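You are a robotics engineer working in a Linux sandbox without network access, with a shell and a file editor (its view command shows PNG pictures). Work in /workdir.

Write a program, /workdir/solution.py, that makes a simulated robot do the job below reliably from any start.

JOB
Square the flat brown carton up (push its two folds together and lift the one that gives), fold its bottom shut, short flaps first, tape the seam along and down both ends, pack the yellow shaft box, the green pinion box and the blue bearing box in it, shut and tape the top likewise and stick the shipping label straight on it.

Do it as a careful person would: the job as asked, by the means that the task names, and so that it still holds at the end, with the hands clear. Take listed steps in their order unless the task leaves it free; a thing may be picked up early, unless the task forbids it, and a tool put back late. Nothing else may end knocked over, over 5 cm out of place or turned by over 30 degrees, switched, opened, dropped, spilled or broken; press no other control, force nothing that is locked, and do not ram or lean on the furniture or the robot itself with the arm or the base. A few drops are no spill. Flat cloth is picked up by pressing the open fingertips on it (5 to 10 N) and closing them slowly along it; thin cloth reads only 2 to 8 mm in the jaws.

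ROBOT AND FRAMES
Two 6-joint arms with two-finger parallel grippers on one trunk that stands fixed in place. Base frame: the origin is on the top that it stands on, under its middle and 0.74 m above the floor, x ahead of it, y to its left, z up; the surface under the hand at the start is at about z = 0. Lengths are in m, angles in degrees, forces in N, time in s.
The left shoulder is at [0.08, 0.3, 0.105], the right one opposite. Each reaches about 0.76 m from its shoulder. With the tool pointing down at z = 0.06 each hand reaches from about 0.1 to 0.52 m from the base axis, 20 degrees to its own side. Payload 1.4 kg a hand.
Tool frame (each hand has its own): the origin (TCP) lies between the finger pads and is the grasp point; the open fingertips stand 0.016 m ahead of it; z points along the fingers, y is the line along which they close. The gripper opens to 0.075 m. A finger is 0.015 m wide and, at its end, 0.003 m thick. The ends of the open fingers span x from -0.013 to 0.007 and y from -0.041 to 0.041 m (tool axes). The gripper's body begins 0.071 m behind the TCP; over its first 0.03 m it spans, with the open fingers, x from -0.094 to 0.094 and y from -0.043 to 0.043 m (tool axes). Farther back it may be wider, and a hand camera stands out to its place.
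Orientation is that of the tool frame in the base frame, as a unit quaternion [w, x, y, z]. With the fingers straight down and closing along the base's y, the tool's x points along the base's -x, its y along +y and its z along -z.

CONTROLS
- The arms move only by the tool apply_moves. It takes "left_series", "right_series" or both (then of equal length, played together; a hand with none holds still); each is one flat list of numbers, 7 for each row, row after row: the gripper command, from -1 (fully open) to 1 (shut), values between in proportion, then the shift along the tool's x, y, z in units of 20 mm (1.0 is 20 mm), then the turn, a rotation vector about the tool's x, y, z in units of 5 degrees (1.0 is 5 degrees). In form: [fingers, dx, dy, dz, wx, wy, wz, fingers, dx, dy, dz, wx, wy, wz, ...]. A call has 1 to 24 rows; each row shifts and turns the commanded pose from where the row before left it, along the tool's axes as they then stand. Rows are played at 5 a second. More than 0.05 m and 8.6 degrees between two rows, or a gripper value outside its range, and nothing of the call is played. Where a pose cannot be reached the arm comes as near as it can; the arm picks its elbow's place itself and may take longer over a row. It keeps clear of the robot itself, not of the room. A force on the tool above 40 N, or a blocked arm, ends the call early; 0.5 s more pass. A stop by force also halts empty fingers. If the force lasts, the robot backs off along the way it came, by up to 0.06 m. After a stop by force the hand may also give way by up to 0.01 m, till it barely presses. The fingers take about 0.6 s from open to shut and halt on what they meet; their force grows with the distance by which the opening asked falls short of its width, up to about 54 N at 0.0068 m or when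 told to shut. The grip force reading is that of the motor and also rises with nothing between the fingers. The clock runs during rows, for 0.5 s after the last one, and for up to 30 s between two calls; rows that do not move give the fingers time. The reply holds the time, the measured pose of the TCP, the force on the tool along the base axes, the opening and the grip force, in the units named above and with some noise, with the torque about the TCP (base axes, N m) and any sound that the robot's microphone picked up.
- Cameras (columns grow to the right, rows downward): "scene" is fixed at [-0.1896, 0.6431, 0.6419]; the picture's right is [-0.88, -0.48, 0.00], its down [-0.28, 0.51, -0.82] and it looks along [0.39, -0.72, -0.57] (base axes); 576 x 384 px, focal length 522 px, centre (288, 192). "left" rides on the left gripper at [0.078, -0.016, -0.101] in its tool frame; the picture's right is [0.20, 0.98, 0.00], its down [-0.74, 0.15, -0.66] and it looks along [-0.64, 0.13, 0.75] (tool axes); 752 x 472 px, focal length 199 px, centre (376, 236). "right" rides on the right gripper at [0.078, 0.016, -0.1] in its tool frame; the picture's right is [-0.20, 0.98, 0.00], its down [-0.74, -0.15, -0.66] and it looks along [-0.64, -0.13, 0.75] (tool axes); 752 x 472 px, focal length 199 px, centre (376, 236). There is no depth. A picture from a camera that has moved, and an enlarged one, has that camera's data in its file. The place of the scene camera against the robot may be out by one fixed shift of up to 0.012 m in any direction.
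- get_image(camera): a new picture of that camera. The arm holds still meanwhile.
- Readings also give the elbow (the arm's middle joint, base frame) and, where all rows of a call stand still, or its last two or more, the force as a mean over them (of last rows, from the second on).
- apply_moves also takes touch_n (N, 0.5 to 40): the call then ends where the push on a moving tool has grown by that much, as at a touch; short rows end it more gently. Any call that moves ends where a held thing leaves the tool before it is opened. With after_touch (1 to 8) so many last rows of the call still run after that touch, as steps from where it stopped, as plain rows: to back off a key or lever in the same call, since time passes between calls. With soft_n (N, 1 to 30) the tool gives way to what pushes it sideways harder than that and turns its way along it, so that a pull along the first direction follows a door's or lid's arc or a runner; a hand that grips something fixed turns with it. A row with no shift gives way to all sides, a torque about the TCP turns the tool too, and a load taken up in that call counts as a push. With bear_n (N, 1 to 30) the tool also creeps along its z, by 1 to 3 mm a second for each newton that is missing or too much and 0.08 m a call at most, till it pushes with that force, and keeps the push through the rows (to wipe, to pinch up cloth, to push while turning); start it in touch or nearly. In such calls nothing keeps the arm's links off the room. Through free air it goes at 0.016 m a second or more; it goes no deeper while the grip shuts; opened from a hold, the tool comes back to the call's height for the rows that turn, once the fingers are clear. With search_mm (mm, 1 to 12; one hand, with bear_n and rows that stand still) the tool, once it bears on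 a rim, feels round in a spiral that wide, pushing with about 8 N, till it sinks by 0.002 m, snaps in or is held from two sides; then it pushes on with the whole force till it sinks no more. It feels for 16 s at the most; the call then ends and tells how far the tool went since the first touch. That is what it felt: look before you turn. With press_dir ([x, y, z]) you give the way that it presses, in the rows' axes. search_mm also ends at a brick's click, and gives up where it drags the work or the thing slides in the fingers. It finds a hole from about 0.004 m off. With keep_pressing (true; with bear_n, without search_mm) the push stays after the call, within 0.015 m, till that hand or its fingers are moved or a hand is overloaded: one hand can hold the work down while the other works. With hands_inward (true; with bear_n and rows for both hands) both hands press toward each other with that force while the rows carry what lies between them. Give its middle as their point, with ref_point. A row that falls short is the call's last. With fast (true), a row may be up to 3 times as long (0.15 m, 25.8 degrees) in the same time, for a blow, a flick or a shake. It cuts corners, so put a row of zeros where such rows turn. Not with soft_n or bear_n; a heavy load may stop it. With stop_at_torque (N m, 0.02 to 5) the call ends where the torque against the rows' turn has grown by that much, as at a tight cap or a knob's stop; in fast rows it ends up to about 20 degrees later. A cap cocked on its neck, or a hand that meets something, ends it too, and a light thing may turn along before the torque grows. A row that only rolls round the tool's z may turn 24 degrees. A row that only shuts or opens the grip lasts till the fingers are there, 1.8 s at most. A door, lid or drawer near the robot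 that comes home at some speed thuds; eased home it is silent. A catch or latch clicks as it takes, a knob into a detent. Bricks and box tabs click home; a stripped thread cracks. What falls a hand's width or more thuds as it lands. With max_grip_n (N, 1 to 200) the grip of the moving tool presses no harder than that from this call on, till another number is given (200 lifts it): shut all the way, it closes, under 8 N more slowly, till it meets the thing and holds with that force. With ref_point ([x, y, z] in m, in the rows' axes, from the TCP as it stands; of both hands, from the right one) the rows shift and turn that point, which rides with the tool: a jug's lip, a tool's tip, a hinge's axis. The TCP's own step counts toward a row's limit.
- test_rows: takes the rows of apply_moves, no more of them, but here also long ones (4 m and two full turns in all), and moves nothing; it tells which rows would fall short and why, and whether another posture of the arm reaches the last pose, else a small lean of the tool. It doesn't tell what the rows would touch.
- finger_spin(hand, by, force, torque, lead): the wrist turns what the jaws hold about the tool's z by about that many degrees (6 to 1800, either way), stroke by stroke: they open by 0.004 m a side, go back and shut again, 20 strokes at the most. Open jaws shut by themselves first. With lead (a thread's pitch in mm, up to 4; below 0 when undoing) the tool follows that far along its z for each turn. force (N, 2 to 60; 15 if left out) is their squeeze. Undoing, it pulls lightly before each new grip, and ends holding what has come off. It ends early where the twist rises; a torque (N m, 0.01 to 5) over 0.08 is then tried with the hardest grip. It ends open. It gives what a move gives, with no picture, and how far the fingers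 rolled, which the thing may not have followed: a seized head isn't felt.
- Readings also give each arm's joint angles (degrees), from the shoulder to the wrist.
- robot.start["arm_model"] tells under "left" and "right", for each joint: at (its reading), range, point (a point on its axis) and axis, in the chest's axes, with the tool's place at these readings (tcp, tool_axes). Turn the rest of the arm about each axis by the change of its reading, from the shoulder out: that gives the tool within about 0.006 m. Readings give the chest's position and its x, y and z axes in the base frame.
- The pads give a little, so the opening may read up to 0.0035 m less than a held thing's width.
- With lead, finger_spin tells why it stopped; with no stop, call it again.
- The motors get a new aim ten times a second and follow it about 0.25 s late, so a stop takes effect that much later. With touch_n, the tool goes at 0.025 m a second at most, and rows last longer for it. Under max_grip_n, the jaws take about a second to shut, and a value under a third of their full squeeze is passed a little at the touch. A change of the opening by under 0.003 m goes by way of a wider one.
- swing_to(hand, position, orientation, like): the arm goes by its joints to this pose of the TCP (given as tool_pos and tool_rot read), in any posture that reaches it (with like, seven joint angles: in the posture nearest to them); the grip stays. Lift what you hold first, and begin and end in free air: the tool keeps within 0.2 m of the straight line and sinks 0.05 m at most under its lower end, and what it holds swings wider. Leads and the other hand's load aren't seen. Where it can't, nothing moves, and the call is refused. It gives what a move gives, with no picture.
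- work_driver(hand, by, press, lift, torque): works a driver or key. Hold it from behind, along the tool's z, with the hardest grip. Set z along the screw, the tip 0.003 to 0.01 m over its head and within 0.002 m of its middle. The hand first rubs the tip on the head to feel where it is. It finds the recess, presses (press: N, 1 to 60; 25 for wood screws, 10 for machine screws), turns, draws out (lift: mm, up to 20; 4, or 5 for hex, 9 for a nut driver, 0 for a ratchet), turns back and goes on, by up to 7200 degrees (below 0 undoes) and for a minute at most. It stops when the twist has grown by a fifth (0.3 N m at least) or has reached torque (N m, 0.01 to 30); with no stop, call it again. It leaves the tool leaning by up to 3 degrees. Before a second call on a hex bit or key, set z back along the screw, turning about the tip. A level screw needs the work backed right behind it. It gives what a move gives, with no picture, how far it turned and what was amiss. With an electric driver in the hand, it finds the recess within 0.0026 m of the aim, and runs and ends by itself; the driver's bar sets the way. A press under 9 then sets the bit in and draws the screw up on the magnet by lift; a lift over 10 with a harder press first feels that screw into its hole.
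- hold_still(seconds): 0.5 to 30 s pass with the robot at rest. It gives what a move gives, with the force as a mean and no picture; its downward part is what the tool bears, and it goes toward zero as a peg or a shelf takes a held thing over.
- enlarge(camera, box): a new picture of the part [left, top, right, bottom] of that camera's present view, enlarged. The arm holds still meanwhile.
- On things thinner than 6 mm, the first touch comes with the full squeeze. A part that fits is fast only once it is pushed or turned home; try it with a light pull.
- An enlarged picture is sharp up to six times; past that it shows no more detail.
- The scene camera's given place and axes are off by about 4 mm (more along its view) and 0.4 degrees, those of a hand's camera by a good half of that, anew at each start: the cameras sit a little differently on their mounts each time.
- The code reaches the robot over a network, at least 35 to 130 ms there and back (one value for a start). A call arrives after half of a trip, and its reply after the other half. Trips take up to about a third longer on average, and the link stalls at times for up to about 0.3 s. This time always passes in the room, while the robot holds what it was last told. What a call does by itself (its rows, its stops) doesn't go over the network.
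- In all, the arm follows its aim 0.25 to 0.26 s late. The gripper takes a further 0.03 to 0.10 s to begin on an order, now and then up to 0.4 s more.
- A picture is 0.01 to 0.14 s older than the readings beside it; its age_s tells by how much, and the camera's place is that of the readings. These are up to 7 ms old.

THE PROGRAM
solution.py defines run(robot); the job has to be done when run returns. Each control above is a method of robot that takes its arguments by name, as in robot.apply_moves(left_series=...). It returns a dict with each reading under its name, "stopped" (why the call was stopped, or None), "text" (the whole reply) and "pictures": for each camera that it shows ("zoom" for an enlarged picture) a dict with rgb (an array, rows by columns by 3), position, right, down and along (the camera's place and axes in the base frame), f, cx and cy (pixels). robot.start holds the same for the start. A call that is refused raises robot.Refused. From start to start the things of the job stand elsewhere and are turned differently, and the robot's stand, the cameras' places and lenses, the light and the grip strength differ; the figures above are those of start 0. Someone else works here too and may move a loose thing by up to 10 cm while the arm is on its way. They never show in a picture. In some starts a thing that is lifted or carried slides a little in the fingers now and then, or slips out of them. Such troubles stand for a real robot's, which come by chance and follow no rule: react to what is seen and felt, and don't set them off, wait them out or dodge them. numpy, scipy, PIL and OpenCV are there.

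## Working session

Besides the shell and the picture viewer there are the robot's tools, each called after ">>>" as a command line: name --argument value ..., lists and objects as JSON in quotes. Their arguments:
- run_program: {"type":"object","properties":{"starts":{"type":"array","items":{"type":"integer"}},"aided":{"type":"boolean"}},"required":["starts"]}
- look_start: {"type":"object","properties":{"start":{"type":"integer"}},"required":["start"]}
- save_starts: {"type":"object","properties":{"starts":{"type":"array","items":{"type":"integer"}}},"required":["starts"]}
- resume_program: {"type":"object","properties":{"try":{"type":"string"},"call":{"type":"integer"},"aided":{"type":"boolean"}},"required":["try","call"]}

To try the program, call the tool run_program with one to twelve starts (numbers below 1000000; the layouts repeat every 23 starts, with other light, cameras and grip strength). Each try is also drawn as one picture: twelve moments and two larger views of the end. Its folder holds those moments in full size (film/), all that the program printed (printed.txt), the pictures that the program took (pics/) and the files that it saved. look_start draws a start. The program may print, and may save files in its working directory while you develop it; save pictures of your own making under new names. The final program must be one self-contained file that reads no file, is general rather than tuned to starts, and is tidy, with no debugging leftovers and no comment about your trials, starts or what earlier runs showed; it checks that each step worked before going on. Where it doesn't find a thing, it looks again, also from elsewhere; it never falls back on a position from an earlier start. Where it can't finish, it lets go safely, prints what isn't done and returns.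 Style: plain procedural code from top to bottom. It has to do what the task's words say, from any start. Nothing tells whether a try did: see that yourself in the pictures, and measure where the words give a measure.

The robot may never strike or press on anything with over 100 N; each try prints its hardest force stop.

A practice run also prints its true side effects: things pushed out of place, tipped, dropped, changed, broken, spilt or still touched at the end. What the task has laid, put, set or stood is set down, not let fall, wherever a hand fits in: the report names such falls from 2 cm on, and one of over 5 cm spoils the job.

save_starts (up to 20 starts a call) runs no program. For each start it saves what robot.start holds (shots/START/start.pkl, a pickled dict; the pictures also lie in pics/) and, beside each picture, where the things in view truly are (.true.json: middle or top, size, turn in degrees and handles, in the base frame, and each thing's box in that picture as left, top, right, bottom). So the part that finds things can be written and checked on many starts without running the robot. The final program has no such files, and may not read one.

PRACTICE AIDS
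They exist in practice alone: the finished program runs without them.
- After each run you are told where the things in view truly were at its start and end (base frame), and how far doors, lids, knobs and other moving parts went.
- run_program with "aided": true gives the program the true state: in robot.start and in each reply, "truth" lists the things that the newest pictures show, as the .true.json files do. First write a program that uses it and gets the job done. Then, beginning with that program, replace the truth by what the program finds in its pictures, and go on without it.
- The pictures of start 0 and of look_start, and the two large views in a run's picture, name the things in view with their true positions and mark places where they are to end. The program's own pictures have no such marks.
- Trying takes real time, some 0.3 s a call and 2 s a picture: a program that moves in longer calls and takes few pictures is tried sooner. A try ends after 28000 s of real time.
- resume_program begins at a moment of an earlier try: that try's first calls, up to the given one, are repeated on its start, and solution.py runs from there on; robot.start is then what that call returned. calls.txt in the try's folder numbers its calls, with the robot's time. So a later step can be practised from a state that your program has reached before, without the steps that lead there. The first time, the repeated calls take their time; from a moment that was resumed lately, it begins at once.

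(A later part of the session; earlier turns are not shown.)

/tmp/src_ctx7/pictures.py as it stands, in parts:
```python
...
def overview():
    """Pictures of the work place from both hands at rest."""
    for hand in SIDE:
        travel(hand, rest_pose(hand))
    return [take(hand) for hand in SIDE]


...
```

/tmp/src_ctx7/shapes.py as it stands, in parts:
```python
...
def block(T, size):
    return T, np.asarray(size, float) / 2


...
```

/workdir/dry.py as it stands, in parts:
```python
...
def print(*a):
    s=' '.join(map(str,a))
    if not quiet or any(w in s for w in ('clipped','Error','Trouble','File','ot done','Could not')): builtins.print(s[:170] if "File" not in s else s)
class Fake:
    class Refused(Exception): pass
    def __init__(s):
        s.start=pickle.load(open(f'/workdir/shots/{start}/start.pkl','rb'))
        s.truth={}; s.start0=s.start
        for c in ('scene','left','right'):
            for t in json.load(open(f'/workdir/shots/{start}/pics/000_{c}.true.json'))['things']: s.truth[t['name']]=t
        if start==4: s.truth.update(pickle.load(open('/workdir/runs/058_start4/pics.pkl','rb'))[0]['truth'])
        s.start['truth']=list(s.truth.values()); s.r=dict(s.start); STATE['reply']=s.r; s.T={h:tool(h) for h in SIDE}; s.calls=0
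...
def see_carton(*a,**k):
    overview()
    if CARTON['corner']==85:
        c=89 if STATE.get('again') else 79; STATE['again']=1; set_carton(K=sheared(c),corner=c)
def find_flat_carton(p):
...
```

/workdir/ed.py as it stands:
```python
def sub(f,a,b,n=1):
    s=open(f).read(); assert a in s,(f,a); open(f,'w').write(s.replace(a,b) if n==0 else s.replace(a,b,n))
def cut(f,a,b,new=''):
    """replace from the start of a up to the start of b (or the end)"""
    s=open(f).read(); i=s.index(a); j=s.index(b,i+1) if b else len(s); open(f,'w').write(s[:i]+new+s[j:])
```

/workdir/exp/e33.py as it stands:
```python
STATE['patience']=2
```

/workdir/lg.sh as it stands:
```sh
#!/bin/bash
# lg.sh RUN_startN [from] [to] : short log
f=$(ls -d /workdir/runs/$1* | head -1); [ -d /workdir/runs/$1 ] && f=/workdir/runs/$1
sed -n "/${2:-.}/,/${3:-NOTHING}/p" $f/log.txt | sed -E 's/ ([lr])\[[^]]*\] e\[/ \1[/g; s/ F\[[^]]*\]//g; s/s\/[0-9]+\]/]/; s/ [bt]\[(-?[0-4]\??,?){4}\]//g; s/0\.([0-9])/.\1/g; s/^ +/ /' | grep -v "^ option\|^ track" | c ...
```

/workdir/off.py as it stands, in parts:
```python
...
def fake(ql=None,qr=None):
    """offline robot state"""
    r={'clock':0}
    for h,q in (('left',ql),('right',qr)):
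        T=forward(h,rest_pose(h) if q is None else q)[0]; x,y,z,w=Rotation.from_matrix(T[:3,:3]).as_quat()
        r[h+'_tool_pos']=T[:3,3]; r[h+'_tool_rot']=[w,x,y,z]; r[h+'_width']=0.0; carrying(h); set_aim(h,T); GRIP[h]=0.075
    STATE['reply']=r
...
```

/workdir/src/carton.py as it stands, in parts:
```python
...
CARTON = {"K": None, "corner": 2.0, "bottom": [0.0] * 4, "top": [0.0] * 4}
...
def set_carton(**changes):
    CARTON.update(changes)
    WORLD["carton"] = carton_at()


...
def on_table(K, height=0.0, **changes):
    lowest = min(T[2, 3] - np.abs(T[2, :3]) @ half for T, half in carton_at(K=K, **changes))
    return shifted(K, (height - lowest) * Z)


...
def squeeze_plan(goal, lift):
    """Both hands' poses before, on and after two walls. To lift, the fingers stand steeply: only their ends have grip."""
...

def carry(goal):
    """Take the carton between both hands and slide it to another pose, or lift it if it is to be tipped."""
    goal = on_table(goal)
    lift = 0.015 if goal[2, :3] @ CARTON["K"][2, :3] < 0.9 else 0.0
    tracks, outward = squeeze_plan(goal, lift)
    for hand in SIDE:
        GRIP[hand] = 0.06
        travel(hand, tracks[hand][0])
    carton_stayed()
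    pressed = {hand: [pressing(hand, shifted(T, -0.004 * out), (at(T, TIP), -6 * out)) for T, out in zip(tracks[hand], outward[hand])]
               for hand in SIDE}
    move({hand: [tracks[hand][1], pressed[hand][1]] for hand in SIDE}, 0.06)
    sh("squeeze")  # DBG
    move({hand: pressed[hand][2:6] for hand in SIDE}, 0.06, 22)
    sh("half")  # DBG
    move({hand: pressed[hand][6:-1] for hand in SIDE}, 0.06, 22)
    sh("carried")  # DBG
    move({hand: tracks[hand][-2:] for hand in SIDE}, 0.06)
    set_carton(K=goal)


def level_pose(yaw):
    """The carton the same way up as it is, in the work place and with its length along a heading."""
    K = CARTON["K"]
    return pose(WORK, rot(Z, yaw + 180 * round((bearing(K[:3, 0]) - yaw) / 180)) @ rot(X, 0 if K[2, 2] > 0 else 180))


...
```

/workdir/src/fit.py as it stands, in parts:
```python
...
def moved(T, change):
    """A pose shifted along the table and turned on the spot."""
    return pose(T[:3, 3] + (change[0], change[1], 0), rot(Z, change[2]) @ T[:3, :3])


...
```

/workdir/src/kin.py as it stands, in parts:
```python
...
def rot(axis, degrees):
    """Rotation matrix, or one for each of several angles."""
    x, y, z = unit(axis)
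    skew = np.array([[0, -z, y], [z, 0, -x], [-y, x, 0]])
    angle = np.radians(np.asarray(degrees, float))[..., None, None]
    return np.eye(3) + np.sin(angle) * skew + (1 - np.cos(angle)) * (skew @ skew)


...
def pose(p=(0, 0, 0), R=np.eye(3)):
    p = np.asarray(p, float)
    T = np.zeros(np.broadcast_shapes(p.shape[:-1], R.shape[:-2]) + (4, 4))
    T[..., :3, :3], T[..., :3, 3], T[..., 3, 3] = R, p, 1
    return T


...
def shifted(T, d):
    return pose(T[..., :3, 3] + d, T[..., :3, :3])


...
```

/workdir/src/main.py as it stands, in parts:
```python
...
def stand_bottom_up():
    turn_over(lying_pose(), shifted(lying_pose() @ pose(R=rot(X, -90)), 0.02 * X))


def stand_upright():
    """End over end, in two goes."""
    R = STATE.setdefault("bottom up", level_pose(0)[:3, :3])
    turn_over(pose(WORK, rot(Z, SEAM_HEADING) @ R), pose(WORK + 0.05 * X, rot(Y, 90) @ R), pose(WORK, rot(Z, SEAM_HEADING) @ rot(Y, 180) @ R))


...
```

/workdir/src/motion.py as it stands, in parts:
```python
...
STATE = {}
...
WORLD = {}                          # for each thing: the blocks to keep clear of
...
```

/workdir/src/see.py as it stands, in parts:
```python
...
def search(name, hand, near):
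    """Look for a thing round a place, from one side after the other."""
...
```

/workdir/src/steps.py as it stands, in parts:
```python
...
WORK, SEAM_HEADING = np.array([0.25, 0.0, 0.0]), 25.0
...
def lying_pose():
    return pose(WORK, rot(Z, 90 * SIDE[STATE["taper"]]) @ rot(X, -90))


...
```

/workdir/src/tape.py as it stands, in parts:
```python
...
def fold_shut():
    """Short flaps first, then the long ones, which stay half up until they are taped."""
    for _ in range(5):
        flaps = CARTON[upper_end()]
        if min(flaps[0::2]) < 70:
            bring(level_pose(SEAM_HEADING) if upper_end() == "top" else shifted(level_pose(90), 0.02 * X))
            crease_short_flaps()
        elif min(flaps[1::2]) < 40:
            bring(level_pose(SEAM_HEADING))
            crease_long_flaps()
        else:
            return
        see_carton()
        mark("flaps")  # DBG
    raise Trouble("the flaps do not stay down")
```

```bash
cd /workdir && python3 - <<'E'
exec(open('/workdir/ed.py').read())
sub('/workdir/dry.py',"""    overview()
""","""    overview()
    if '-n' in sys.argv and sys._getframe(1).f_code.co_name in ('bring','draw_to_middle'): set_carton(K=moved(CARTON['K'],RNG.normal(size=3)*(0.008,0.008,3)))
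""")
sub('/workdir/dry.py',"class Fake:","RNG=np.random.default_rng(start)\nclass Fake:")
sub('/workdir/dry.py',"    if not quiet or any","    if not quiet or (re.search(r'cost .*?(\\d\\d|[2-9])\\.\\d\\d ',s)) or any")
E
for s in 1 3 5 6 7 8 9 10 11 13; do python3 dry.py $s -q -n; done | cut -c1-150
```

```text
clipped left [0.24  0.172 0.125] [ 14.  17. 139.  87. -65.  66.] 0.1
   pair 2222 1327 cost 3.51 0.34 room 0.027
1 clock 679 calls 327 cpu 16
   pair 1957 1327 cost 3.50 0.30 room 0.036
3 clock 749 calls 354 cpu 17
   pair 2222 1453 cost 3.51 0.46 room 0.032
5 clock 683 calls 329 cpu 16
   pair 2222 1453 cost 3.52 0.42 room 0.032
6 clock 698 calls 340 cpu 15
   pair 2222 1327 cost 3.51 0.36 room 0.027
7 clock 685 calls 329 cpu 16
   pair 1957 1327 cost 3.55 0.36 room 0.036
8 clock 696 calls 336 cpu 15
   pair 1957 1327 cost 3.54 0.33 room 0.036
9 clock 741 calls 355 cpu 22
   pair 2222 1453 cost 3.52 0.46 room 0.032
10 clock 676 calls 326 cpu 14
   pair 1194 2014 cost 0.84 100.55 room 0.248
Could not stand it bottom up: the hands have no room.
   pair 1194 2014 cost 0.84 100.55 room 0.248
Could not stand it bottom up: the hands have no room.
   pair 1194 2014 cost 0.84 100.55 room 0.248
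Could not stand it bottom up: the hands have no room.
Not done: stand it bottom up, fold the bottom shut, tape the bottom, stand it upright, pack the boxes, fold the top shut, tape the top, stick the labe
11 clock 182 calls 108 cpu 3
   pair 2222 1453 cost 3.52 0.45 room 0.032
13 clock 674 calls 329 cpu 14
```

```bash
cd /workdir && cat > /tmp/t5.py <<'E'
exec(open('/workdir/off.py').read())
import builtins
fake(); STATE.update(taper='left',packer='right'); WORLD["behind"] = [block(pose((-0.3, 0, 0.13)), (0.42, 2, 0.27))]
out=[]
def print(*a): out.append(' '.join(map(str,a)))
def c(K,goal,**k):
    set_carton(K=K,**k); set_carton(K=on_table(K))
    try: squeeze_plan(on_table(goal),0.015)
    except Trouble: pass
    return max(map(float,out[-1].split()[4:6]))
L=lying_pose(); U=L@pose(R=rot(X,-90))
for g in (0.0,0.02,0.04):
    builtins.print('goal',g,[[c(moved(L,(dx,dy,yaw)),shifted(U,g*X),corner=89) for dy,yaw in ((0,0),(0.012,4),(0.012,-4))] for dx in (-0.015,0,0.015,0.03,0.045)])
R=rot(X,180); A=pose(WORK,rot(Z,25)@R); B=pose(WORK+0.05*X,rot(Y,90)@R); C=pose(WORK,rot(Z,25)@rot(Y,180)@R)
builtins.print([[c(moved(A,(dx,dy,yaw)),B,bottom=[90]*4) for dy,yaw in ((0.012,4),(0.012,-4),(-0.012,4),(-0.012,-4))] for dx in (-0.015,0.015)])
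builtins.print([[c(moved(B,(dx,dy,yaw)),C,bottom=[90]*4) for dy,yaw in ((0.012,4),(0.012,-4),(-0.012,4),(-0.012,-4))] for dx in (-0.015,0.015)])
E
python3 /tmp/t5.py
```

```text
goal 0.0 [[1.18, 1.24, 100.97], [1.2, 1.32, 101.48], [18.44, 100.42, 102.14], [18.44, 100.47, 102.81], [18.44, 100.47, 102.81]]
goal 0.02 [[1.08, 1.04, 100.97], [1.13, 1.09, 101.48], [1.81, 1.17, 102.14], [1.81, 1.17, 102.47], [1.81, 1.17, 102.47]]
goal 0.04 [[0.95, 1.01, 1.29], [0.97, 1.0, 1.26], [1.0, 1.0, 1.24], [1.0, 0.99, 1.25], [0.99, 1.01, 1.23]]
[[1.75, 1.76, 0.7, 0.97], [0.9, 0.95, 0.68, 0.78]]
[[1.46, 1.07, 1.33, 100.26], [0.82, 0.74, 0.79, 0.95]]
```

```bash
cd /workdir && python3 - <<'E'
exec(open('/workdir/ed.py').read())
sub('src/main.py','pose(R=rot(X, -90)), 0.02 * X))','pose(R=rot(X, -90)), 0.035 * X))')
sub('src/main.py','WORK + 0.05 * X','WORK + 0.055 * X')
sub('src/tape.py','shifted(level_pose(90), 0.02 * X)','shifted(level_pose(90), 0.035 * X)')
sub('src/carton.py','''        carry(goal)
''','''        try:
            carry(goal)
        except NoRoom:
            carry(shifted(goal, 0.02 * X))
''')
E
./mk.sh exp/e33.py; for s in 11 14 15 16 17 18 19 20 21 22; do python3 dry.py $s -q -n; done | cut -c1-150 | grep -v "cost 3.[45]"
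```

```text
04:01:54
   pair 1123 2014 cost 0.64 100.55 room 0.248
11 clock 699 calls 336 cpu 17
14 clock 753 calls 361 cpu 19
15 clock 703 calls 337 cpu 16
16 clock 707 calls 334 cpu 17
17 clock 779 calls 367 cpu 17
18 clock 725 calls 345 cpu 15
   pair 1042 1924 cost 100.24 0.75 room 0.248
19 clock 694 calls 326 cpu 17
20 clock 695 calls 337 cpu 14
21 clock 720 calls 344 cpu 17
   pair 961 1924 cost 100.34 0.77 room 0.248
22 clock 719 calls 342 cpu 17
```

>>> run_program --starts '[4,8,13,14,3,10]' --aided true

```text
start 4: the program ran to its end; ended at 453 s after 269 calls; force stops 0; side effects: spares pinion on the floor; spares gun is still touched; picture: runs/061_start4/film.png
truly, at the start (base frame, m): flat brown carton middle [0.184, 0.192, 0.002], turned 97.0 degrees; yellow shaft box middle [0.103, -0.1, 0.017], turned -80.0 degrees; flat brown carton inside top [0.229, 0.198, 0.089], turned 97.0 degrees; blue bearing box middle [0.215, -0.051, 0.01], turned 134.0 degrees; shipping label middle [0.001, 0.66, 0.075], turned 103.0 degrees; flat brown carton front bottom flap middle [0.277, 0.204, 0.002], turned to 0.0 degrees (shut 90.0, open 0.0); flat brown carton back bottom flap middle [0.255, 0.372, 0.012], turned to 0.0 degrees (shut 90.0, open 0.0); flat brown carton left bottom flap middle [0.278, 0.169, 0.009], turned to 0.0 degrees (shut 90.0, open 0.0); flat brown carton back wall middle [0.162, 0.36, 0.012], turned to 178.0 degrees (shut 90.0, open 0.0); flat brown carton left wall middle [0.189, 0.157, 0.009], turned to 2.0 degrees (shut 90.0, open 0.0); flat brown carton front top flap middle [0.091, 0.18, 0.002], turned to 0.0 degrees (shut 90.0, open 0.0); flat brown carton back top flap middle [0.069, 0.348, 0.012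], turned to 0.0 degrees (shut 90.0, open 0.0); flat brown carton left top flap middle [0.1, 0.145, 0.009], turned to 0.0 degrees (shut 90.0, open 0.0)
truly, at the end (base frame, m): flat brown carton middle [0.285, -0.091, 0.137], turned 25.0 degrees; shipping label middle [0.001, 0.66, 0.075], turned 103.0 degrees; red tape gun middle [0.069, -0.089, 0.33], turned -149.0 degrees; flat brown carton right bottom flap middle [0.321, 0.023, 0.184], turned to 88.5 degrees (shut 90.0, open 0.0); flat brown carton front bottom flap middle [0.271, -0.062, 0.216], turned to 48.9 degrees (shut 90.0, open 0.0); flat brown carton back bottom flap middle [0.229, 0.039, 0.216], turned to 48.2 degrees (shut 90.0, open 0.0); flat brown carton right wall middle [0.361, 0.04, 0.137], turned to 88.4 degrees (shut 90.0, open 0.0); flat brown carton left bottom flap middle [0.179, -0.045, 0.184], turned to 88.5 degrees (shut 90.0, open 0.0); flat brown carton back wall middle [0.216, 0.068, 0.137], turned to 91.6 degrees (shut 90.0, open 0.0); flat brown carton right top flap middle [0.361, 0.04, 0.047], turned to 0.2 degrees (shut 90.0, open 0.0); flat brown carton front top flap middle [0.284, -0.09, 0.043], turned to 1.5 degrees (shut 90.0, open 0.0)
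truly, parts that move: flat brown carton front bottom flap turns from 90 (shut) to 0 (open) degrees: 0 at the start, -0.5 to 86.3 on the way, 48.9 at the end; flat brown carton back bottom flap turns from 90 (shut) to 0 (open) degrees: 0 at the start, -0.5 to 85.3 on the way, 48.2 at the end; flat brown carton left bottom flap turns from 90 (shut) to 0 (open) degrees: 0 at the start, 0 to 147.9 on the way, 88.5 at the end; flat brown carton back wall turns from 90 (shut) to 0 (open) degrees: 178 at the start, 45 to 178 on the way, 91.6 at the end; flat brown carton left wall turns from 90 (shut) to 0 (open) degrees: 2 at the start, 2 to 135 on the way, 88.4 at the end; flat brown carton front top flap turns from 90 (shut) to 0 (open) degrees: 0 at the start, -1.1 to 1.5 on the way, 1.5 at the end; flat brown carton back top flap turns from 90 (shut) to 0 (open) degrees: 0 at the start, -0.8 to 0 on the way, -0.8 at the end; flat brown carton left top flap turns from 90 (shut) to 0 (open) degrees: 0 at the start, 0 to 2.3 on the way, 1.4 at the end

start 8: the program ran to its end; ended at 98 s after 150 calls; force stops 0; side effects: none; picture: runs/061_start8/film.png
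truly, at the start (base frame, m): flat brown carton middle [0.235, 0.155, 0.002], turned 90.0 degrees; yellow shaft box middle [0.077, -0.152, 0.017], turned -17.0 degrees; flat brown carton inside top [0.28, 0.155, 0.089], turned 90.0 degrees; green pinion box middle [0.214, -0.155, 0.015], turned -161.0 degrees; blue bearing box middle [0.182, -0.001, 0.01], turned -172.0 degrees; shipping label middle [0.092, 0.55, 0.075], turned 90.0 degrees; flat brown carton back bottom flap middle [0.329, 0.325, 0.012], turned to 0.0 degrees (shut 90.0, open 0.0); flat brown carton front bottom flap middle [0.329, 0.155, 0.002], turned to 0.0 degrees (shut 90.0, open 0.0); flat brown carton back wall middle [0.235, 0.325, 0.012], turned to 178.0 degrees (shut 90.0, open 0.0); flat brown carton left bottom flap middle [0.325, 0.12, 0.009], turned to 0.0 degrees (shut 90.0, open 0.0); flat brown carton left wall middle [0.235, 0.12, 0.009], turned to 2.0 degrees (shut 90.0, open 0.0); flat brown carton back top flap middle [0.141, 0.325, 0.012], turned to 0.0 degrees (shut 90.0, open 0.0); flat brown carton front top flap middle [0.141, 0.155, 0.002], turned to 0.0 degrees (shut 90.0, open 0.0); flat brown carton left top flap middle [0.145, 0.12, 0.009], turned to 0.0 degrees (shut 90.0, open 0.0); red tape gun middle [0.28, 0.636, 0.029], turned -82.0 degrees; label feeder middle [0.059, 0.55, 0.038], turned 90.0 degrees
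truly, at the end (base frame, m): flat brown carton middle [0.235, 0.155, 0.002], turned 90.0 degrees; yellow shaft box middle [0.077, -0.152, 0.017], turned -17.0 degrees; flat brown carton inside top [0.28, 0.155, 0.089], turned 90.0 degrees; green pinion box middle [0.214, -0.155, 0.015], turned -161.0 degrees; blue bearing box middle [0.182, -0.001, 0.01], turned -172.0 degrees; shipping label middle [0.092, 0.55, 0.075], turned 90.0 degrees; flat brown carton back bottom flap middle [0.329, 0.325, 0.012], turned to 0.0 degrees (shut 90.0, open 0.0); flat brown carton back wall middle [0.235, 0.325, 0.012], turned to 178.0 degrees (shut 90.0, open 0.0); flat brown carton front bottom flap middle [0.329, 0.155, 0.002], turned to 0.0 degrees (shut 90.0, open 0.0); flat brown carton back top flap middle [0.141, 0.325, 0.012], turned to 0.0 degrees (shut 90.0, open 0.0); flat brown carton left bottom flap middle [0.325, 0.12, 0.009], turned to 0.0 degrees (shut 90.0, open 0.0); flat brown carton left wall middle [0.235, 0.12, 0.009], turned to 2.0 degrees (shut 90.0, open 0.0)
truly, parts that move: flat brown carton back bottom flap turns from 90 (shut) to 0 (open) degrees: 0 at the start, 0 to 0 on the way, 0 at the end; flat brown carton front bottom flap turns from 90 (shut) to 0 (open) degrees: 0 at the start, 0 to 0 on the way, 0 at the end; flat brown carton back wall turns from 90 (shut) to 0 (open) degrees: 178 at the start, 178 to 178 on the way, 178 at the end; flat brown carton left bottom flap turns from 90 (shut) to 0 (open) degrees: 0 at the start, 0 to 0 on the way, 0 at the end; flat brown carton left wall turns from 90 (shut) to 0 (open) degrees: 2 at the start, 2 to 2 on the way, 2 at the end; flat brown carton back top flap turns from 90 (shut) to 0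 (open) degrees: 0 at the start, 0 to 0 on the way, 0 at the end; flat brown carton front top flap turns from 90 (shut) to 0 (open) degrees: 0 at the start, 0 to 0 on the way, 0 at the end; flat brown carton left top flap turns from 90 (shut) to 0 (open) degrees: 0 at the start, 0 to 0 on the way, 0 at the end

start 13: the program ran to its end; ended at 833 s after 480 calls; force stops 0; side effects: spares gun is still touched; picture: runs/061_start13/film.png
truly, at the start (base frame, m): yellow shaft box middle [0.288, -0.213, 0.017], turned 74.0 degrees; flat brown carton inside top [0.23, 0.155, 0.089], turned 90.0 degrees; green pinion box middle [0.194, -0.046, 0.015], turned 143.0 degrees; blue bearing box middle [0.135, -0.189, 0.01], turned -52.0 degrees; shipping label middle [0.042, 0.55, 0.075], turned 90.0 degrees; flat brown carton back bottom flap middle [0.279, 0.325, 0.012], turned to 0.0 degrees (shut 90.0, open 0.0); flat brown carton front bottom flap middle [0.279, 0.155, 0.002], turned to 0.0 degrees (shut 90.0, open 0.0); flat brown carton back wall middle [0.185, 0.325, 0.012], turned to 178.0 degrees (shut 90.0, open 0.0); flat brown carton left bottom flap middle [0.275, 0.12, 0.009], turned to 0.0 degrees (shut 90.0, open 0.0); flat brown carton left wall middle [0.185, 0.12, 0.009], turned to 2.0 degrees (shut 90.0, open 0.0); flat brown carton back top flap middle [0.091, 0.325, 0.012], turned to 0.0 degrees (shut 90.0, open 0.0); flat brown carton front top flap middle [0.091, 0.155, 0.002], turned to 0.0 degrees (shut 90.0, open 0.0); red tape gun middle [0.23, 0.636, 0.029], turned -82.0 degrees; flat brown carton left top flap middle [0.095, 0.12, 0.009], turned to 0.0 degrees (shut 90.0, open 0.0)
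truly, at the end (base frame, m): flat brown carton middle [0.289, -0.076, 0.137], turned 27.0 degrees; yellow shaft box middle [0.273, -0.372, 0.017], turned 0.0 degrees; green pinion box middle [0.331, -0.301, 0.015], turned 91.0 degrees; blue bearing box middle [0.24, -0.298, 0.01], turned 0.0 degrees; shipping label middle [0.042, 0.55, 0.075], turned 90.0 degrees; red tape gun middle [0.083, -0.082, 0.33], turned -157.0 degrees; flat brown carton right bottom flap middle [0.32, 0.039, 0.183], turned to 90.7 degrees (shut 90.0, open 0.0); flat brown carton front bottom flap middle [0.274, -0.047, 0.216], turned to 48.9 degrees (shut 90.0, open 0.0); flat brown carton back bottom flap middle [0.227, 0.05, 0.214], turned to 51.3 degrees (shut 90.0, open 0.0); flat brown carton left bottom flap middle [0.181, -0.035, 0.185], turned to 88.3 degrees (shut 90.0, open 0.0); flat brown carton back wall middle [0.212, 0.08, 0.137], turned to 91.3 degrees (shut 90.0, open 0.0); flat brown carton right top flap middle [0.359, 0.059, 0.047], turned to -1.2 degrees (shut 90.0, open 0.0); flat brown carton front top flap middle [0.288, -0.075, 0.043], turned to 0.1 degrees (shut 90.0, open 0.0)
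truly, parts that move: flat brown carton back bottom flap turns from 90 (shut) to 0 (open) degrees: 0 at the start, -0.6 to 89.9 on the way, 51.3 at the end; flat brown carton front bottom flap turns from 90 (shut) to 0 (open) degrees: 0 at the start, -0.7 to 86.2 on the way, 48.9 at the end; flat brown carton back wall turns from 90 (shut) to 0 (open) degrees: 178 at the start, 45 to 178 on the way, 91.3 at the end; flat brown carton left bottom flap turns from 90 (shut) to 0 (open) degrees: 0 at the start, 0 to 147.5 on the way, 88.3 at the end; flat brown carton left wall turns from 90 (shut) to 0 (open) degrees: 2 at the start, 2 to 135 on the way, 88.7 at the end; flat brown carton back top flap turns from 90 (shut) to 0 (open) degrees: 0 at the start, -1.5 to 0.9 on the way, -0.8 at the end; flat brown carton front top flap turns from 90 (shut) to 0 (open) degrees: 0 at the start, -1.2 to 0.2 on the way, 0.1 at the end; flat brown carton left top flap turns from 90 (shut) to 0 (open) degrees: 0 at the start, 0 to 3 on the way, 1.4 at the end

start 14: the program ran to its end; ended at 720 s after 424 calls; force stops 0; side effects: spares gun is still touched; picture: runs/061_start14/film.png
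truly, at the start (base frame, m): yellow shaft box middle [0.157, -0.061, 0.017], turned -165.0 degrees; flat brown carton inside top [0.23, 0.155, 0.089], turned 90.0 degrees; green pinion box middle [0.156, -0.228, 0.015], turned -81.0 degrees; blue bearing box middle [0.285, -0.07, 0.01], turned 96.0 degrees; shipping label middle [0.042, 0.55, 0.075], turned 90.0 degrees; flat brown carton back bottom flap middle [0.279, 0.325, 0.012], turned to 0.0 degrees (shut 90.0, open 0.0); flat brown carton front bottom flap middle [0.279, 0.155, 0.002], turned to 0.0 degrees (shut 90.0, open 0.0); flat brown carton back wall middle [0.185, 0.325, 0.012], turned to 178.0 degrees (shut 90.0, open 0.0); flat brown carton left bottom flap middle [0.275, 0.12, 0.009], turned to 0.0 degrees (shut 90.0, open 0.0); flat brown carton left wall middle [0.185, 0.12, 0.009], turned to 2.0 degrees (shut 90.0, open 0.0); flat brown carton back top flap middle [0.091, 0.325, 0.012], turned to 0.0 degrees (shut 90.0, open 0.0); flat brown carton front top flap middle [0.091, 0.155, 0.002], turned to 0.0 degrees (shut 90.0, open 0.0); red tape gun middle [0.23, 0.636, 0.029], turned -82.0 degrees; flat brown carton left top flap middle [0.095, 0.12, 0.009], turned to 0.0 degrees (shut 90.0, open 0.0)
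truly, at the end (base frame, m): flat brown carton middle [0.29, -0.07, 0.137], turned 27.0 degrees; yellow shaft box middle [0.269, -0.37, 0.017], turned 179.0 degrees; green pinion box middle [0.33, -0.299, 0.015], turned 0.0 degrees; blue bearing box middle [0.24, -0.299, 0.01], turned 90.0 degrees; shipping label middle [0.042, 0.55, 0.075], turned 90.0 degrees; red tape gun middle [0.075, -0.09, 0.318], turned -148.0 degrees; flat brown carton right bottom flap middle [0.321, 0.044, 0.185], turned to 87.6 degrees (shut 90.0, open 0.0); flat brown carton front bottom flap middle [0.275, -0.04, 0.215], turned to 50.2 degrees (shut 90.0, open 0.0); flat brown carton back bottom flap middle [0.227, 0.055, 0.214], turned to 51.6 degrees (shut 90.0, open 0.0); flat brown carton right wall middle [0.359, 0.063, 0.137], turned to 89.7 degrees (shut 90.0, open 0.0); flat brown carton left bottom flap middle [0.181, -0.029, 0.185], turned to 87.5 degrees (shut 90.0, open 0.0); flat brown carton back wall middle [0.211, 0.085, 0.137], turned to 90.3 degrees (shut 90.0, open 0.0); flat brown carton right top flap middle [0.359, 0.063, 0.047], turned to 0.0 degrees (shut 90.0, open 0.0); flat brown carton front top flap middle [0.29, -0.07, 0.043], turned to 0.7 degrees (shut 90.0, open 0.0)
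truly, parts that move: flat brown carton back bottom flap turns from 90 (shut) to 0 (open) degrees: 0 at the start, 0 to 90.3 on the way, 51.6 at the end; flat brown carton front bottom flap turns from 90 (shut) to 0 (open) degrees: 0 at the start, 0 to 88.5 on the way, 50.2 at the end; flat brown carton back wall turns from 90 (shut) to 0 (open) degrees: 178 at the start, 45 to 178 on the way, 90.3 at the end; flat brown carton left bottom flap turns from 90 (shut) to 0 (open) degrees: 0 at the start, 0 to 147.7 on the way, 87.5 at the end; flat brown carton left wall turns from 90 (shut) to 0 (open) degrees: 2 at the start, 2 to 135 on the way, 89.7 at the end; flat brown carton back top flap turns from 90 (shut) to 0 (open) degrees: 0 at the start, -1.5 to 0.3 on the way, 0.3 at the end; flat brown carton front top flap turns from 90 (shut) to 0 (open) degrees: 0 at the start, 0 to 1.8 on the way, 0.7 at the end; flat brown carton left top flap turns from 90 (shut) to 0 (open) degrees: 0 at the start, 0 to 3.2 on the way, 1.1 at the end

start 3: the program ran to its end; ended at 551 s after 325 calls; force stops 0; side effects: spares gun is still touched; picture: runs/061_start3/film.png
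truly, at the start (base frame, m): flat brown carton middle [0.235, 0.205, 0.002], turned 90.0 degrees; yellow shaft box middle [0.204, -0.114, 0.017], turned -123.0 degrees; flat brown carton inside top [0.28, 0.205, 0.089], turned 90.0 degrees; green pinion box middle [0.093, -0.133, 0.015], turned -151.0 degrees; blue bearing box middle [0.205, 0.026, 0.01], turned -106.0 degrees; shipping label middle [0.092, 0.6, 0.075], turned 90.0 degrees; flat brown carton back bottom flap middle [0.329, 0.375, 0.012], turned to 0.0 degrees (shut 90.0, open 0.0); flat brown carton front bottom flap middle [0.329, 0.205, 0.002], turned to 0.0 degrees (shut 90.0, open 0.0); flat brown carton left bottom flap middle [0.325, 0.17, 0.009], turned to 0.0 degrees (shut 90.0, open 0.0); flat brown carton back wall middle [0.235, 0.375, 0.012], turned to 178.0 degrees (shut 90.0, open 0.0); flat brown carton left wall middle [0.235, 0.17, 0.009], turned to 2.0 degrees (shut 90.0, open 0.0); flat brown carton back top flap middle [0.141, 0.375, 0.012], turned to 0.0 degrees (shut 90.0, open 0.0); flat brown carton front top flap middle [0.141, 0.205, 0.002], turned to 0.0 degrees (shut 90.0, open 0.0); flat brown carton left top flap middle [0.145, 0.17, 0.009], turned to 0.0 degrees (shut 90.0, open 0.0); red tape gun middle [0.28, 0.686, 0.029], turned -82.0 degrees
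truly, at the end (base frame, m): flat brown carton middle [0.284, -0.08, 0.137], turned 24.0 degrees; shipping label middle [0.092, 0.6, 0.075], turned 90.0 degrees; red tape gun middle [0.073, -0.09, 0.32], turned -151.0 degrees; flat brown carton right bottom flap middle [0.323, 0.034, 0.183], turned to 90.3 degrees (shut 90.0, open 0.0); flat brown carton front bottom flap middle [0.272, -0.052, 0.217], turned to 45.5 degrees (shut 90.0, open 0.0); flat brown carton back bottom flap middle [0.232, 0.052, 0.217], turned to 46.2 degrees (shut 90.0, open 0.0); flat brown carton right wall middle [0.363, 0.05, 0.137], turned to 87.7 degrees (shut 90.0, open 0.0); flat brown carton left bottom flap middle [0.181, -0.033, 0.184], turned to 89.0 degrees (shut 90.0, open 0.0); flat brown carton back wall middle [0.219, 0.081, 0.137], turned to 92.3 degrees (shut 90.0, open 0.0); flat brown carton front top flap middle [0.284, -0.079, 0.043], turned to 1.6 degrees (shut 90.0, open 0.0); flat brown carton back top flap middle [0.219, 0.081, 0.043], turned to 0.1 degrees (shut 90.0, open 0.0)
truly, parts that move: flat brown carton back bottom flap turns from 90 (shut) to 0 (open) degrees: 0 at the start, 0 to 81.8 on the way, 46.2 at the end; flat brown carton front bottom flap turns from 90 (shut) to 0 (open) degrees: 0 at the start, 0 to 80.8 on the way, 45.5 at the end; flat brown carton left bottom flap turns from 90 (shut) to 0 (open) degrees: 0 at the start, 0 to 148 on the way, 89 at the end; flat brown carton back wall turns from 90 (shut) to 0 (open) degrees: 178 at the start, 45 to 178 on the way, 92.3 at the end; flat brown carton left wall turns from 90 (shut) to 0 (open) degrees: 2 at the start, 2 to 135 on the way, 87.7 at the end; flat brown carton back top flap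 turns from 90 (shut) to 0 (open) degrees: 0 at the start, -0.4 to 1.3 on the way, 0.1 at the end; flat brown carton front top flap turns from 90 (shut) to 0 (open) degrees: 0 at the start, -0.5 to 1.6 on the way, 1.6 at the end; flat brown carton left top flap turns from 90 (shut) to 0 (open) degrees: 0 at the start, 0 to 2.5 on the way, 1.2 at the end

start 10: the program ran to its end; ended at 880 s after 515 calls; force stops 0; side effects: spares gun is still touched; picture: runs/061_start10/film.png
truly, at the start (base frame, m): flat brown carton middle [0.235, 0.155, 0.002], turned 90.0 degrees; yellow shaft box middle [0.13, -0.134, 0.017], turned -11.0 degrees; flat brown carton inside top [0.28, 0.155, 0.089], turned 90.0 degrees; green pinion box middle [0.375, -0.13, 0.015], turned 85.0 degrees; blue bearing box middle [0.262, -0.043, 0.01], turned -55.0 degrees; shipping label middle [0.092, 0.55, 0.075], turned 90.0 degrees; flat brown carton back bottom flap middle [0.329, 0.325, 0.012], turned to 0.0 degrees (shut 90.0, open 0.0); flat brown carton front bottom flap middle [0.329, 0.155, 0.002], turned to 0.0 degrees (shut 90.0, open 0.0); flat brown carton back wall middle [0.235, 0.325, 0.012], turned to 178.0 degrees (shut 90.0, open 0.0); flat brown carton left bottom flap middle [0.325, 0.12, 0.009], turned to 0.0 degrees (shut 90.0, open 0.0); flat brown carton left wall middle [0.235, 0.12, 0.009], turned to 2.0 degrees (shut 90.0, open 0.0); flat brown carton back top flap middle [0.141, 0.325, 0.012], turned to 0.0 degrees (shut 90.0, open 0.0); flat brown carton front top flap middle [0.141, 0.155, 0.002], turned to 0.0 degrees (shut 90.0, open 0.0); flat brown carton left top flap middle [0.145, 0.12, 0.009], turned to 0.0 degrees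 (shut 90.0, open 0.0); red tape gun middle [0.28, 0.636, 0.029], turned -82.0 degrees; label feeder middle [0.059, 0.55, 0.038], turned 90.0 degrees
truly, at the end (base frame, m): flat brown carton middle [0.29, -0.076, 0.137], turned 27.0 degrees; yellow shaft box middle [0.252, -0.375, 0.017], turned 0.0 degrees; blue bearing box middle [0.241, -0.302, 0.01], turned -91.0 degrees; shipping label middle [0.092, 0.55, 0.075], turned 90.0 degrees; red tape gun middle [0.075, -0.075, 0.325], turned -157.0 degrees; flat brown carton right bottom flap middle [0.322, 0.039, 0.183], turned to 90.4 degrees (shut 90.0, open 0.0); flat brown carton front bottom flap middle [0.276, -0.047, 0.216], turned to 48.8 degrees (shut 90.0, open 0.0); flat brown carton back bottom flap middle [0.229, 0.05, 0.214], turned to 51.4 degrees (shut 90.0, open 0.0); flat brown carton right wall middle [0.361, 0.058, 0.137], turned to 89.1 degrees (shut 90.0, open 0.0); flat brown carton left bottom flap middle [0.182, -0.034, 0.185], turned to 87.9 degrees (shut 90.0, open 0.0); flat brown carton back wall middle [0.214, 0.08, 0.137], turned to 90.9 degrees (shut 90.0, open 0.0); flat brown carton right top flap middle [0.361, 0.058, 0.047], turned to 0.0 degrees (shut 90.0, open 0.0); flat brown carton front top flap middle [0.29, -0.075, 0.043], turned to 1.6 degrees (shut 90.0, open 0.0)
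truly, parts that move: flat brown carton back bottom flap turns from 90 (shut) to 0 (open) degrees: 0 at the start, -0.9 to 90.3 on the way, 51.4 at the end; flat brown carton front bottom flap turns from 90 (shut) to 0 (open) degrees: 0 at the start, -0.9 to 86.1 on the way, 48.8 at the end; flat brown carton back wall turns from 90 (shut) to 0 (open) degrees: 178 at the start, 45 to 178 on the way, 90.9 at the end; flat brown carton left bottom flap turns from 90 (shut) to 0 (open) degrees: 0 at the start, 0 to 146.9 on the way, 87.9 at the end; flat brown carton left wall turns from 90 (shut) to 0 (open) degrees: 2 at the start, 2 to 135 on the way, 89.1 at the end; flat brown carton back top flap turns from 90 (shut) to 0 (open) degrees: 0 at the start, -1.2 to 0.4 on the way, -0.1 at the end; flat brown carton front top flap turns from 90 (shut) to 0 (open) degrees: 0 at the start, 0 to 1.7 on the way, 1.6 at the end; flat brown carton left top flap turns from 90 (shut) to 0 (open) degrees: 0 at the start, 0 to 2.8 on the way, 1.1 at the end
```

```bash
cd /workdir; for s in 4 8 13 14 3 10; do echo "--- $s"; grep -h "Could not\|stayed\|  at \|flap [0-9]\|== call" runs/061_start$s/log.txt | sed 's/== call //; s/^ *//' | cut -c1-70 | tr '\n' ';' | cut -c1-1300; echo; done
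```

```text
--- 4
66: calibrated;68: find the things;104: set the small boxes aside;154: square the carton up;167: stand it bottom up;179: flaps;204: flaps;204: fold the bottom shut;stayed 0.048 4356;Could not tape the bottom: the carton has been moved.;at tape_seam:1870 with_gun:1838 lay_tape:1818 hold_down:1809 carton_st;215: trouble;stayed 0.050 4257;Could not tape the bottom: the carton has been moved.;at tape_seam:1870 with_gun:1838 lay_tape:1818 hold_down:1809 carton_st;242: trouble;stayed 0.049 4259;Could not tape the bottom: the carton has been moved.;at tape_seam:1870 with_gun:1838 lay_tape:1818 hold_down:1809 carton_st;269: trouble;269: end;

--- 8
66: calibrated;68: find the things;Could not set the small boxes aside: the hand can't get at the yellow ;at clear_the_middle:1537 set_aside:1531 move_box:1508 pick_box:1454 ch;90: trouble;Could not set the small boxes aside: the hand can't get at the yellow ;at clear_the_middle:1537 set_aside:1531 move_box:1508 pick_box:1454 ch;120: trouble;Could not set the small boxes aside: the hand can't get at the yellow ;at clear_the_middle:1537 set_aside:1531 move_box:1508 pick_box:1454 ch;150: trouble;150: end;

--- 13
66: calibrated;68: find the things;106: set the small boxes aside;Could not square the carton up: the carton does not stay square.;at square_up:1693;318: trouble;361: square the carton up;374: stand it bottom up;386: flaps;411: flaps;411: fold the bottom shut;stayed 0.067 4372;Could not tape the bottom: the carton has been moved.;at tape_seam:1870 with_gun:1838 lay_tape:1818 hold_down:1809 carton_st;422: trouble;stayed 0.067 4138;Could not tape the bottom: the carton has been moved.;at tape_seam:1870 with_gun:1838 lay_tape:1818 hold_down:1809 carton_st;451: trouble;stayed 0.065 4064;Could not tape the bottom: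 the carton has been moved.;at tape_seam:1870 with_gun:1838 lay_tape:1818 hold_down:1809 carton_st;480: trouble;480: end;

--- 14
66: calibrated;68: find the things;104: set the small boxes aside;309: square the carton up;322: stand it bottom up;334: flaps;359: flaps;359: fold the bottom shut;stayed 0.077 5407;Could not tape the bottom: the carton has been moved.;at tape_seam:1870 with_gun:1838 lay_tape:1818 hold_down:1809 carton_st;370: trouble;stayed 0.079 5365;Could not tape the bottom: the carton has been moved.;at tape_seam:1870 with_gun:1838 lay_tape:1818 hold_down:1809 carton_st;397: trouble;stayed 0.081 5459;Could not tape the bottom: the carton has been moved.;at tape_seam:1870 with_gun:1838 lay_tape:1818 hold_down:1809 carton_st;424: trouble;424: end;

--- 3
66: calibrated;68: find the things;104: set the small boxes aside;189: square the carton up;202: stand it bottom up;219: flaps;257: flaps;257: fold the bottom shut;stayed 0.065 3112;Could not tape the bottom: the carton has been moved.;at tape_seam:1870 with_gun:1838 lay_tape:1818 hold_down:1809 carton_st;268: trouble;stayed 0.062 3157;Could not tape the bottom: the carton has been moved.;at tape_seam:1870 with_gun:1838 lay_tape:1818 hold_down:1809 carton_st;297: trouble;stayed 0.066 2960;Could not tape the bottom: the carton has been moved.;at tape_seam:1870 with_gun:1838 lay_tape:1818 hold_down:1809 carton_st;325: trouble;325: end;

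--- 10
66: calibrated;68: find the things;104: set the small boxes aside;Could not square the carton up: the carton does not stay square.;at square_up:1693;332: trouble;385: square the carton up;411: stand it bottom up;423: flaps;449: flaps;449: fold the bottom shut;stayed 0.054 3840;Could not tape the bottom: the carton has been moved.;at tape_seam:1870 with_gun:1838 lay_tape:1818 hold_down:1809 carton_st;460: trouble;stayed 0.055 3676;Could not tape the bottom: the carton has been moved.;at tape_seam:1870 with_gun:1838 lay_tape:1818 hold_down:1809 carton_st;488: trouble;stayed 0.057 3568;Could not tape the bottom: the carton has been moved.;at tape_seam:1870 with_gun:1838 lay_tape:1818 hold_down:1809 carton_st;515: trouble;515: end;
```

```bash
cd /workdir && W=140 ./lg.sh 061_start4 . "boxes aside"; W=140 ./lg.sh 061_start8 . "trouble" | tr '\n' ';' | sed 's/pick yellow shaft box//g'
```

```text
 calibration 4808 .78 [-.1 -0.   0.   1.8 -1.7 -1. ] [ 0.   .2  .1  3.  -.9  .1]
== call 66: calibrated
 saw tape gun 22 [.102 .581] .78 err [5 1] -.2
 saw shipping label 22 [.004 .662] .91 err [3 2] -.6
 saw yellow shaft box 22 [ .1 -.1] .88 err [-3  0] -1.9
 saw green pinion box 22 [ .255 -.172] .83 err [0 0] -.0
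 saw blue bearing box 22 [ .215 -.049] .71 err [0 2] .5
 carton .94 c2 err [-2  1  0] [0 0 0] c.0
 slots [np.float64(.45), np.float64(.02)]
== call 68: find the things
 pick yellow shaft box 17 .95
 saw yellow shaft box right [ .102 -.096] .68 err [-1  4] -.0
[99] low: r[-1 -2 0] 0d w.0348 | K[.173 .276 .007] yaw97 up-y~0 c2
 set yellow shaft box [ .27  -.37   .017] {'centre': [.273, -.373, .017], 'yaw': -18.0, 'tilt': 0}
 pick green pinion box 0 .12
 saw green pinion box right [ .254 -.171] .76 err [-1  1] -.6
[113] low: r[0 -2 1] 0d w.0525 | K[.173 .276 .007] yaw97 up-y~0 c2
 TEXT 116 heard: thud
 set green pinion box [ .33  -.3    .015] {'centre': [.557, -.297, -.7], 'yaw': 9.0, 'tilt': 58}
 pick blue bearing box 0 .16
 saw blue bearing box right [ .217 -.05 ] .79 err [2 1] -.8
[127] low: r[-3 -2 -1] 0d w.0516 | K[.173 .276 .007] yaw97 up-y~0 c2
 set blue bearing box [ .24 -.3   .01] {'centre': [.238, -.302, .01], 'yaw': 9.0, 'tilt': 0}
== call 104: set the small boxes aside
 pair 441 209 cost -.07 -.01 room .097
 touch [.0009 .0012] True
 touch [.0011 .0016] True
[150] dragged: l[-5 7 8] 1d r[5 12 6] 3d | K[.253 .088 .007] yaw90 up-y~0 c2
 carton .97 c2 err [-1  1  0] [0 0 0] c.0
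 touch [.0006 .0012] True
 touch [.0063 .006 ] True
 touch [.016 .016] True
[179] in: l[2 0 1] 1d r[-2 -2 4] 1d | K[.254 .075 .006] yaw90 up-y~0 c2
[183] 20: l[7 31 -11] 9d | K[.254 .068 .032] yaw90 up-y~3 c12
[184] 32: l[9 25 -2] 7d | K[.254 .057 .051] yaw89 up-y~0 c34
[185] 45: l[6 24 2] 7d | K[.254 .043 .066] yaw89 up-y~0 c48
[187] 60: l[1 13 9] 4d | K[.255 .017 .084] yaw89 up-y~0 c69
[188] 75: l[3 7 8] 2d | K[.254 -.004 .089] yaw89 up-y~1 c85
[200] 136: l[-1 55 23] 10d r[-2 -7 4] 1d | K[.251 -.039 .08 ] yaw90 up-y~5 c135
 carton .96 c89 err [-1  2  0] [0 0 0] c-.6
[212] rest: | K[.252 .005 .089] yaw90 up-y~0 c89
== call 154: square the carton up
 pair 1033 1932 cost 1.15 1.01 room .248
[225] squeeze: l[3 4 2] 1d r[1 -8 2] 1d | K[.255 .004 .089] yaw90 up-y~0 c90
[228] half: l[3 5 -2] 2d r[4 -7 -2] 2d | K[.272 0. .174] yaw91 up-y~45 c89
[232] carried: l[10 5 -2] 3d r[3 -8 4] 1d | K[.291 -.006 .141] yaw89 up-z~2 c87
 carton .94 c85 err [1 1 3] [ 0 -2  0] c-2.6
[242] brought: | K[.284 -.005 .134] yaw89 up-z~2 c88
== call 167: stand it bottom up
 pair 1605 836 cost .53 .46 room .030
[256] bent: l[3 -22 18] 6d r[5 20 19] 6d | K[.284 -.007 .134] yaw89 up-z~2 c88 b[148,-0,148,-0]
[259] free: l[-3 0 2] 1d r[-1 -3 2] 1d | K[.284 -.007 .134] yaw89 up-z~2 c88 b[87,-0,87,-0]
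 carton .91 c87 err [2 2 3] [ 0 -2  0] c-.8
== call 179: flaps
 pair 1033 10 cost 1.21 .62 room .230
[272] squeeze: l[7 7 2] 3d r[-7 -26 -6] 6d | K[.285 -.01 .134] yaw89 up-z~2 c88 b[87,-0,87,-0]
[275] half: l[14 8 3] 4d r[-16 -29 -12] 7d | K[.269 -.008 .137] yaw57 up-z~1 c88 b[87,-0,87,-0]
[278] carried: l[13 5 3] 4d r[-17 -14 -2] 5d | K[.248 -.008 .137] yaw26 up-z~0 c88 b[87,-0,87,-0]
 carton .96 c87 err [3 4 0] [ 0  0 -1] c-.7
[288] brought: | K[.248 -.009 .137] yaw25 up-z~0 c88 b[87,-0,87,-0]
 pair 1221 871 cost .11 .29 room .038
[302] bent: l[6 -15 33] 7d r[5 8 30] 6d | K[.249 -.008 .137] yaw25 up-z~0 c88 b[90,86,90,85]
[304] free: l[-2 -2 0] 1d r[-3 -3 5] 1d | K[.25 -.011 .137] yaw25 up-z~0 c88 b[88,49,88,48]
 carton .95 c87 err [2 5 0] [ 0  0 -1] c-1.4
== call 204: flaps
== call 204: fold the bottom shut
 saw tape gun left [.104 .585] .93 err [6 6] .0
 stayed .048 4356
Could not tape the bottom: the carton has been moved.
 at tape_seam:1870 with_gun:1838 lay_tape:1818 hold_down:1809 carton_stayed:1182
== call 215: trouble
 carton .96 c87 err [1 5 0] [ 0  0 -2] c-1.4
 saw tape gun left [.103 .578] .93 err [5 6] -.4
 stayed .050 4257
Could not tape the bottom: the carton has been moved.
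 at tape_seam:1870 with_gun:1838 lay_tape:1818 hold_down:1809 carton_stayed:1182
== call 242: trouble
 carton .96 c87 err [1 5 0] [ 0  0 -1] c-1.4
 saw tape gun left [.105 .581] .93 err [6 5] -.5
 stayed .049 4259
Could not tape the bottom: the carton has been moved.
 at tape_seam:1870 with_gun:1838 lay_tape:1818 hold_down:1809 carton_stayed:1182
== call 269: trouble
Not done: tape the bottom, stand it upright, pack the boxes, fold the top shut, tape the top, stick the label on
== call 269: end
 calibration 6187 .76 [ .3  0.   0.   .6 -2.2 -2. ] [-.2  0.   0.  -2.3  .7 -.8];== call 66: calibrated; saw tape gun 22 [.25 .49] .77 err [1 1] -.2; saw shipping label 22 [.09  .552] .88 err [-2  2] -.2; saw yellow shaft box 22 [ .067 -.163] .92 err [-10 -11] -.9; saw green pinion box 22 [ .209 -.163] .57 err [-5 -8] 1.2; saw green pinion box 22 [ .208 -.162] .57 err [-6 -7] .5; saw blue bearing box 22 [ .178 -.002] .60 err [-4 -1] 5.1; carton .94 c2 err [-5  2  0] [0 0 0] c.0; slots [np.float64(.41), np.float64(.02)];== call 68: find the things;  16 .23;  1 .31;  19 .41;  7 .46;  4 .52;  18 .59;  2 .59;  17 .6;  0 .62;  5 .74;  6 .74;  8 .77;  15 .79;  24 .81;  25 .82;  23 1.02;  12 1.06;  20 1.31;  11 1.35;  13 1.83;  3 2.32;  14 2.34;Could not set the small boxes aside: the hand can't get at the yellow shaft box.; at clear_the_middle:1537 set_aside:1531 move_box:1508 pick_box:1454 choose_hold:1446;== call 90: trouble; carton .94 c2 err [-6  1  0] [0 0 0] c.0;  16 .23;  1 .31;  19 .41;  7 .46;  4 .52;  18 .59;  2 .59;  17 .6;  0 .62;  5 .74;  6 .74;  8 .77;  15 .79;  24 .81;  25 .82;  23 1.02;  12 1.06;  20 1.31;  11 1.35;  13 1.83;  3 2.32;  14 2.34;Could not set the small boxes aside: the hand can't get at the yellow shaft box.; at clear_the_middle:1537 set_aside:1531 move_box:1508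 pick_box:1454 choose_hold:1446;== call 120: trouble; carton .94 c2 err [-5  2  0] [0 0 0] c.0;  16 .23;  1 .31;  19 .41;  7 .46;  4 .52;  18 .59;  2 .59;  17 .6;  0 .62;  5 .74;  6 .74;  8 .77;  15 .79;  24 .81;  25 .82;  23 1.02;  12 1.06;  20 1.31;  11 1.35;  13 1.83;  3 2.32;  14 2.34;Could not set the small boxes aside: the hand can't get at the yellow shaft box.; at clear_the_middle:1537 set_aside:1531 move_box:1508 pick_box:1454 choose_hold:1446;== call 150: trouble;Not done: set the small boxes aside, square the carton up, stand it bottom up, fold the bottom shut, tape the bottom, stand it upright, pack;== call 150: end;
```

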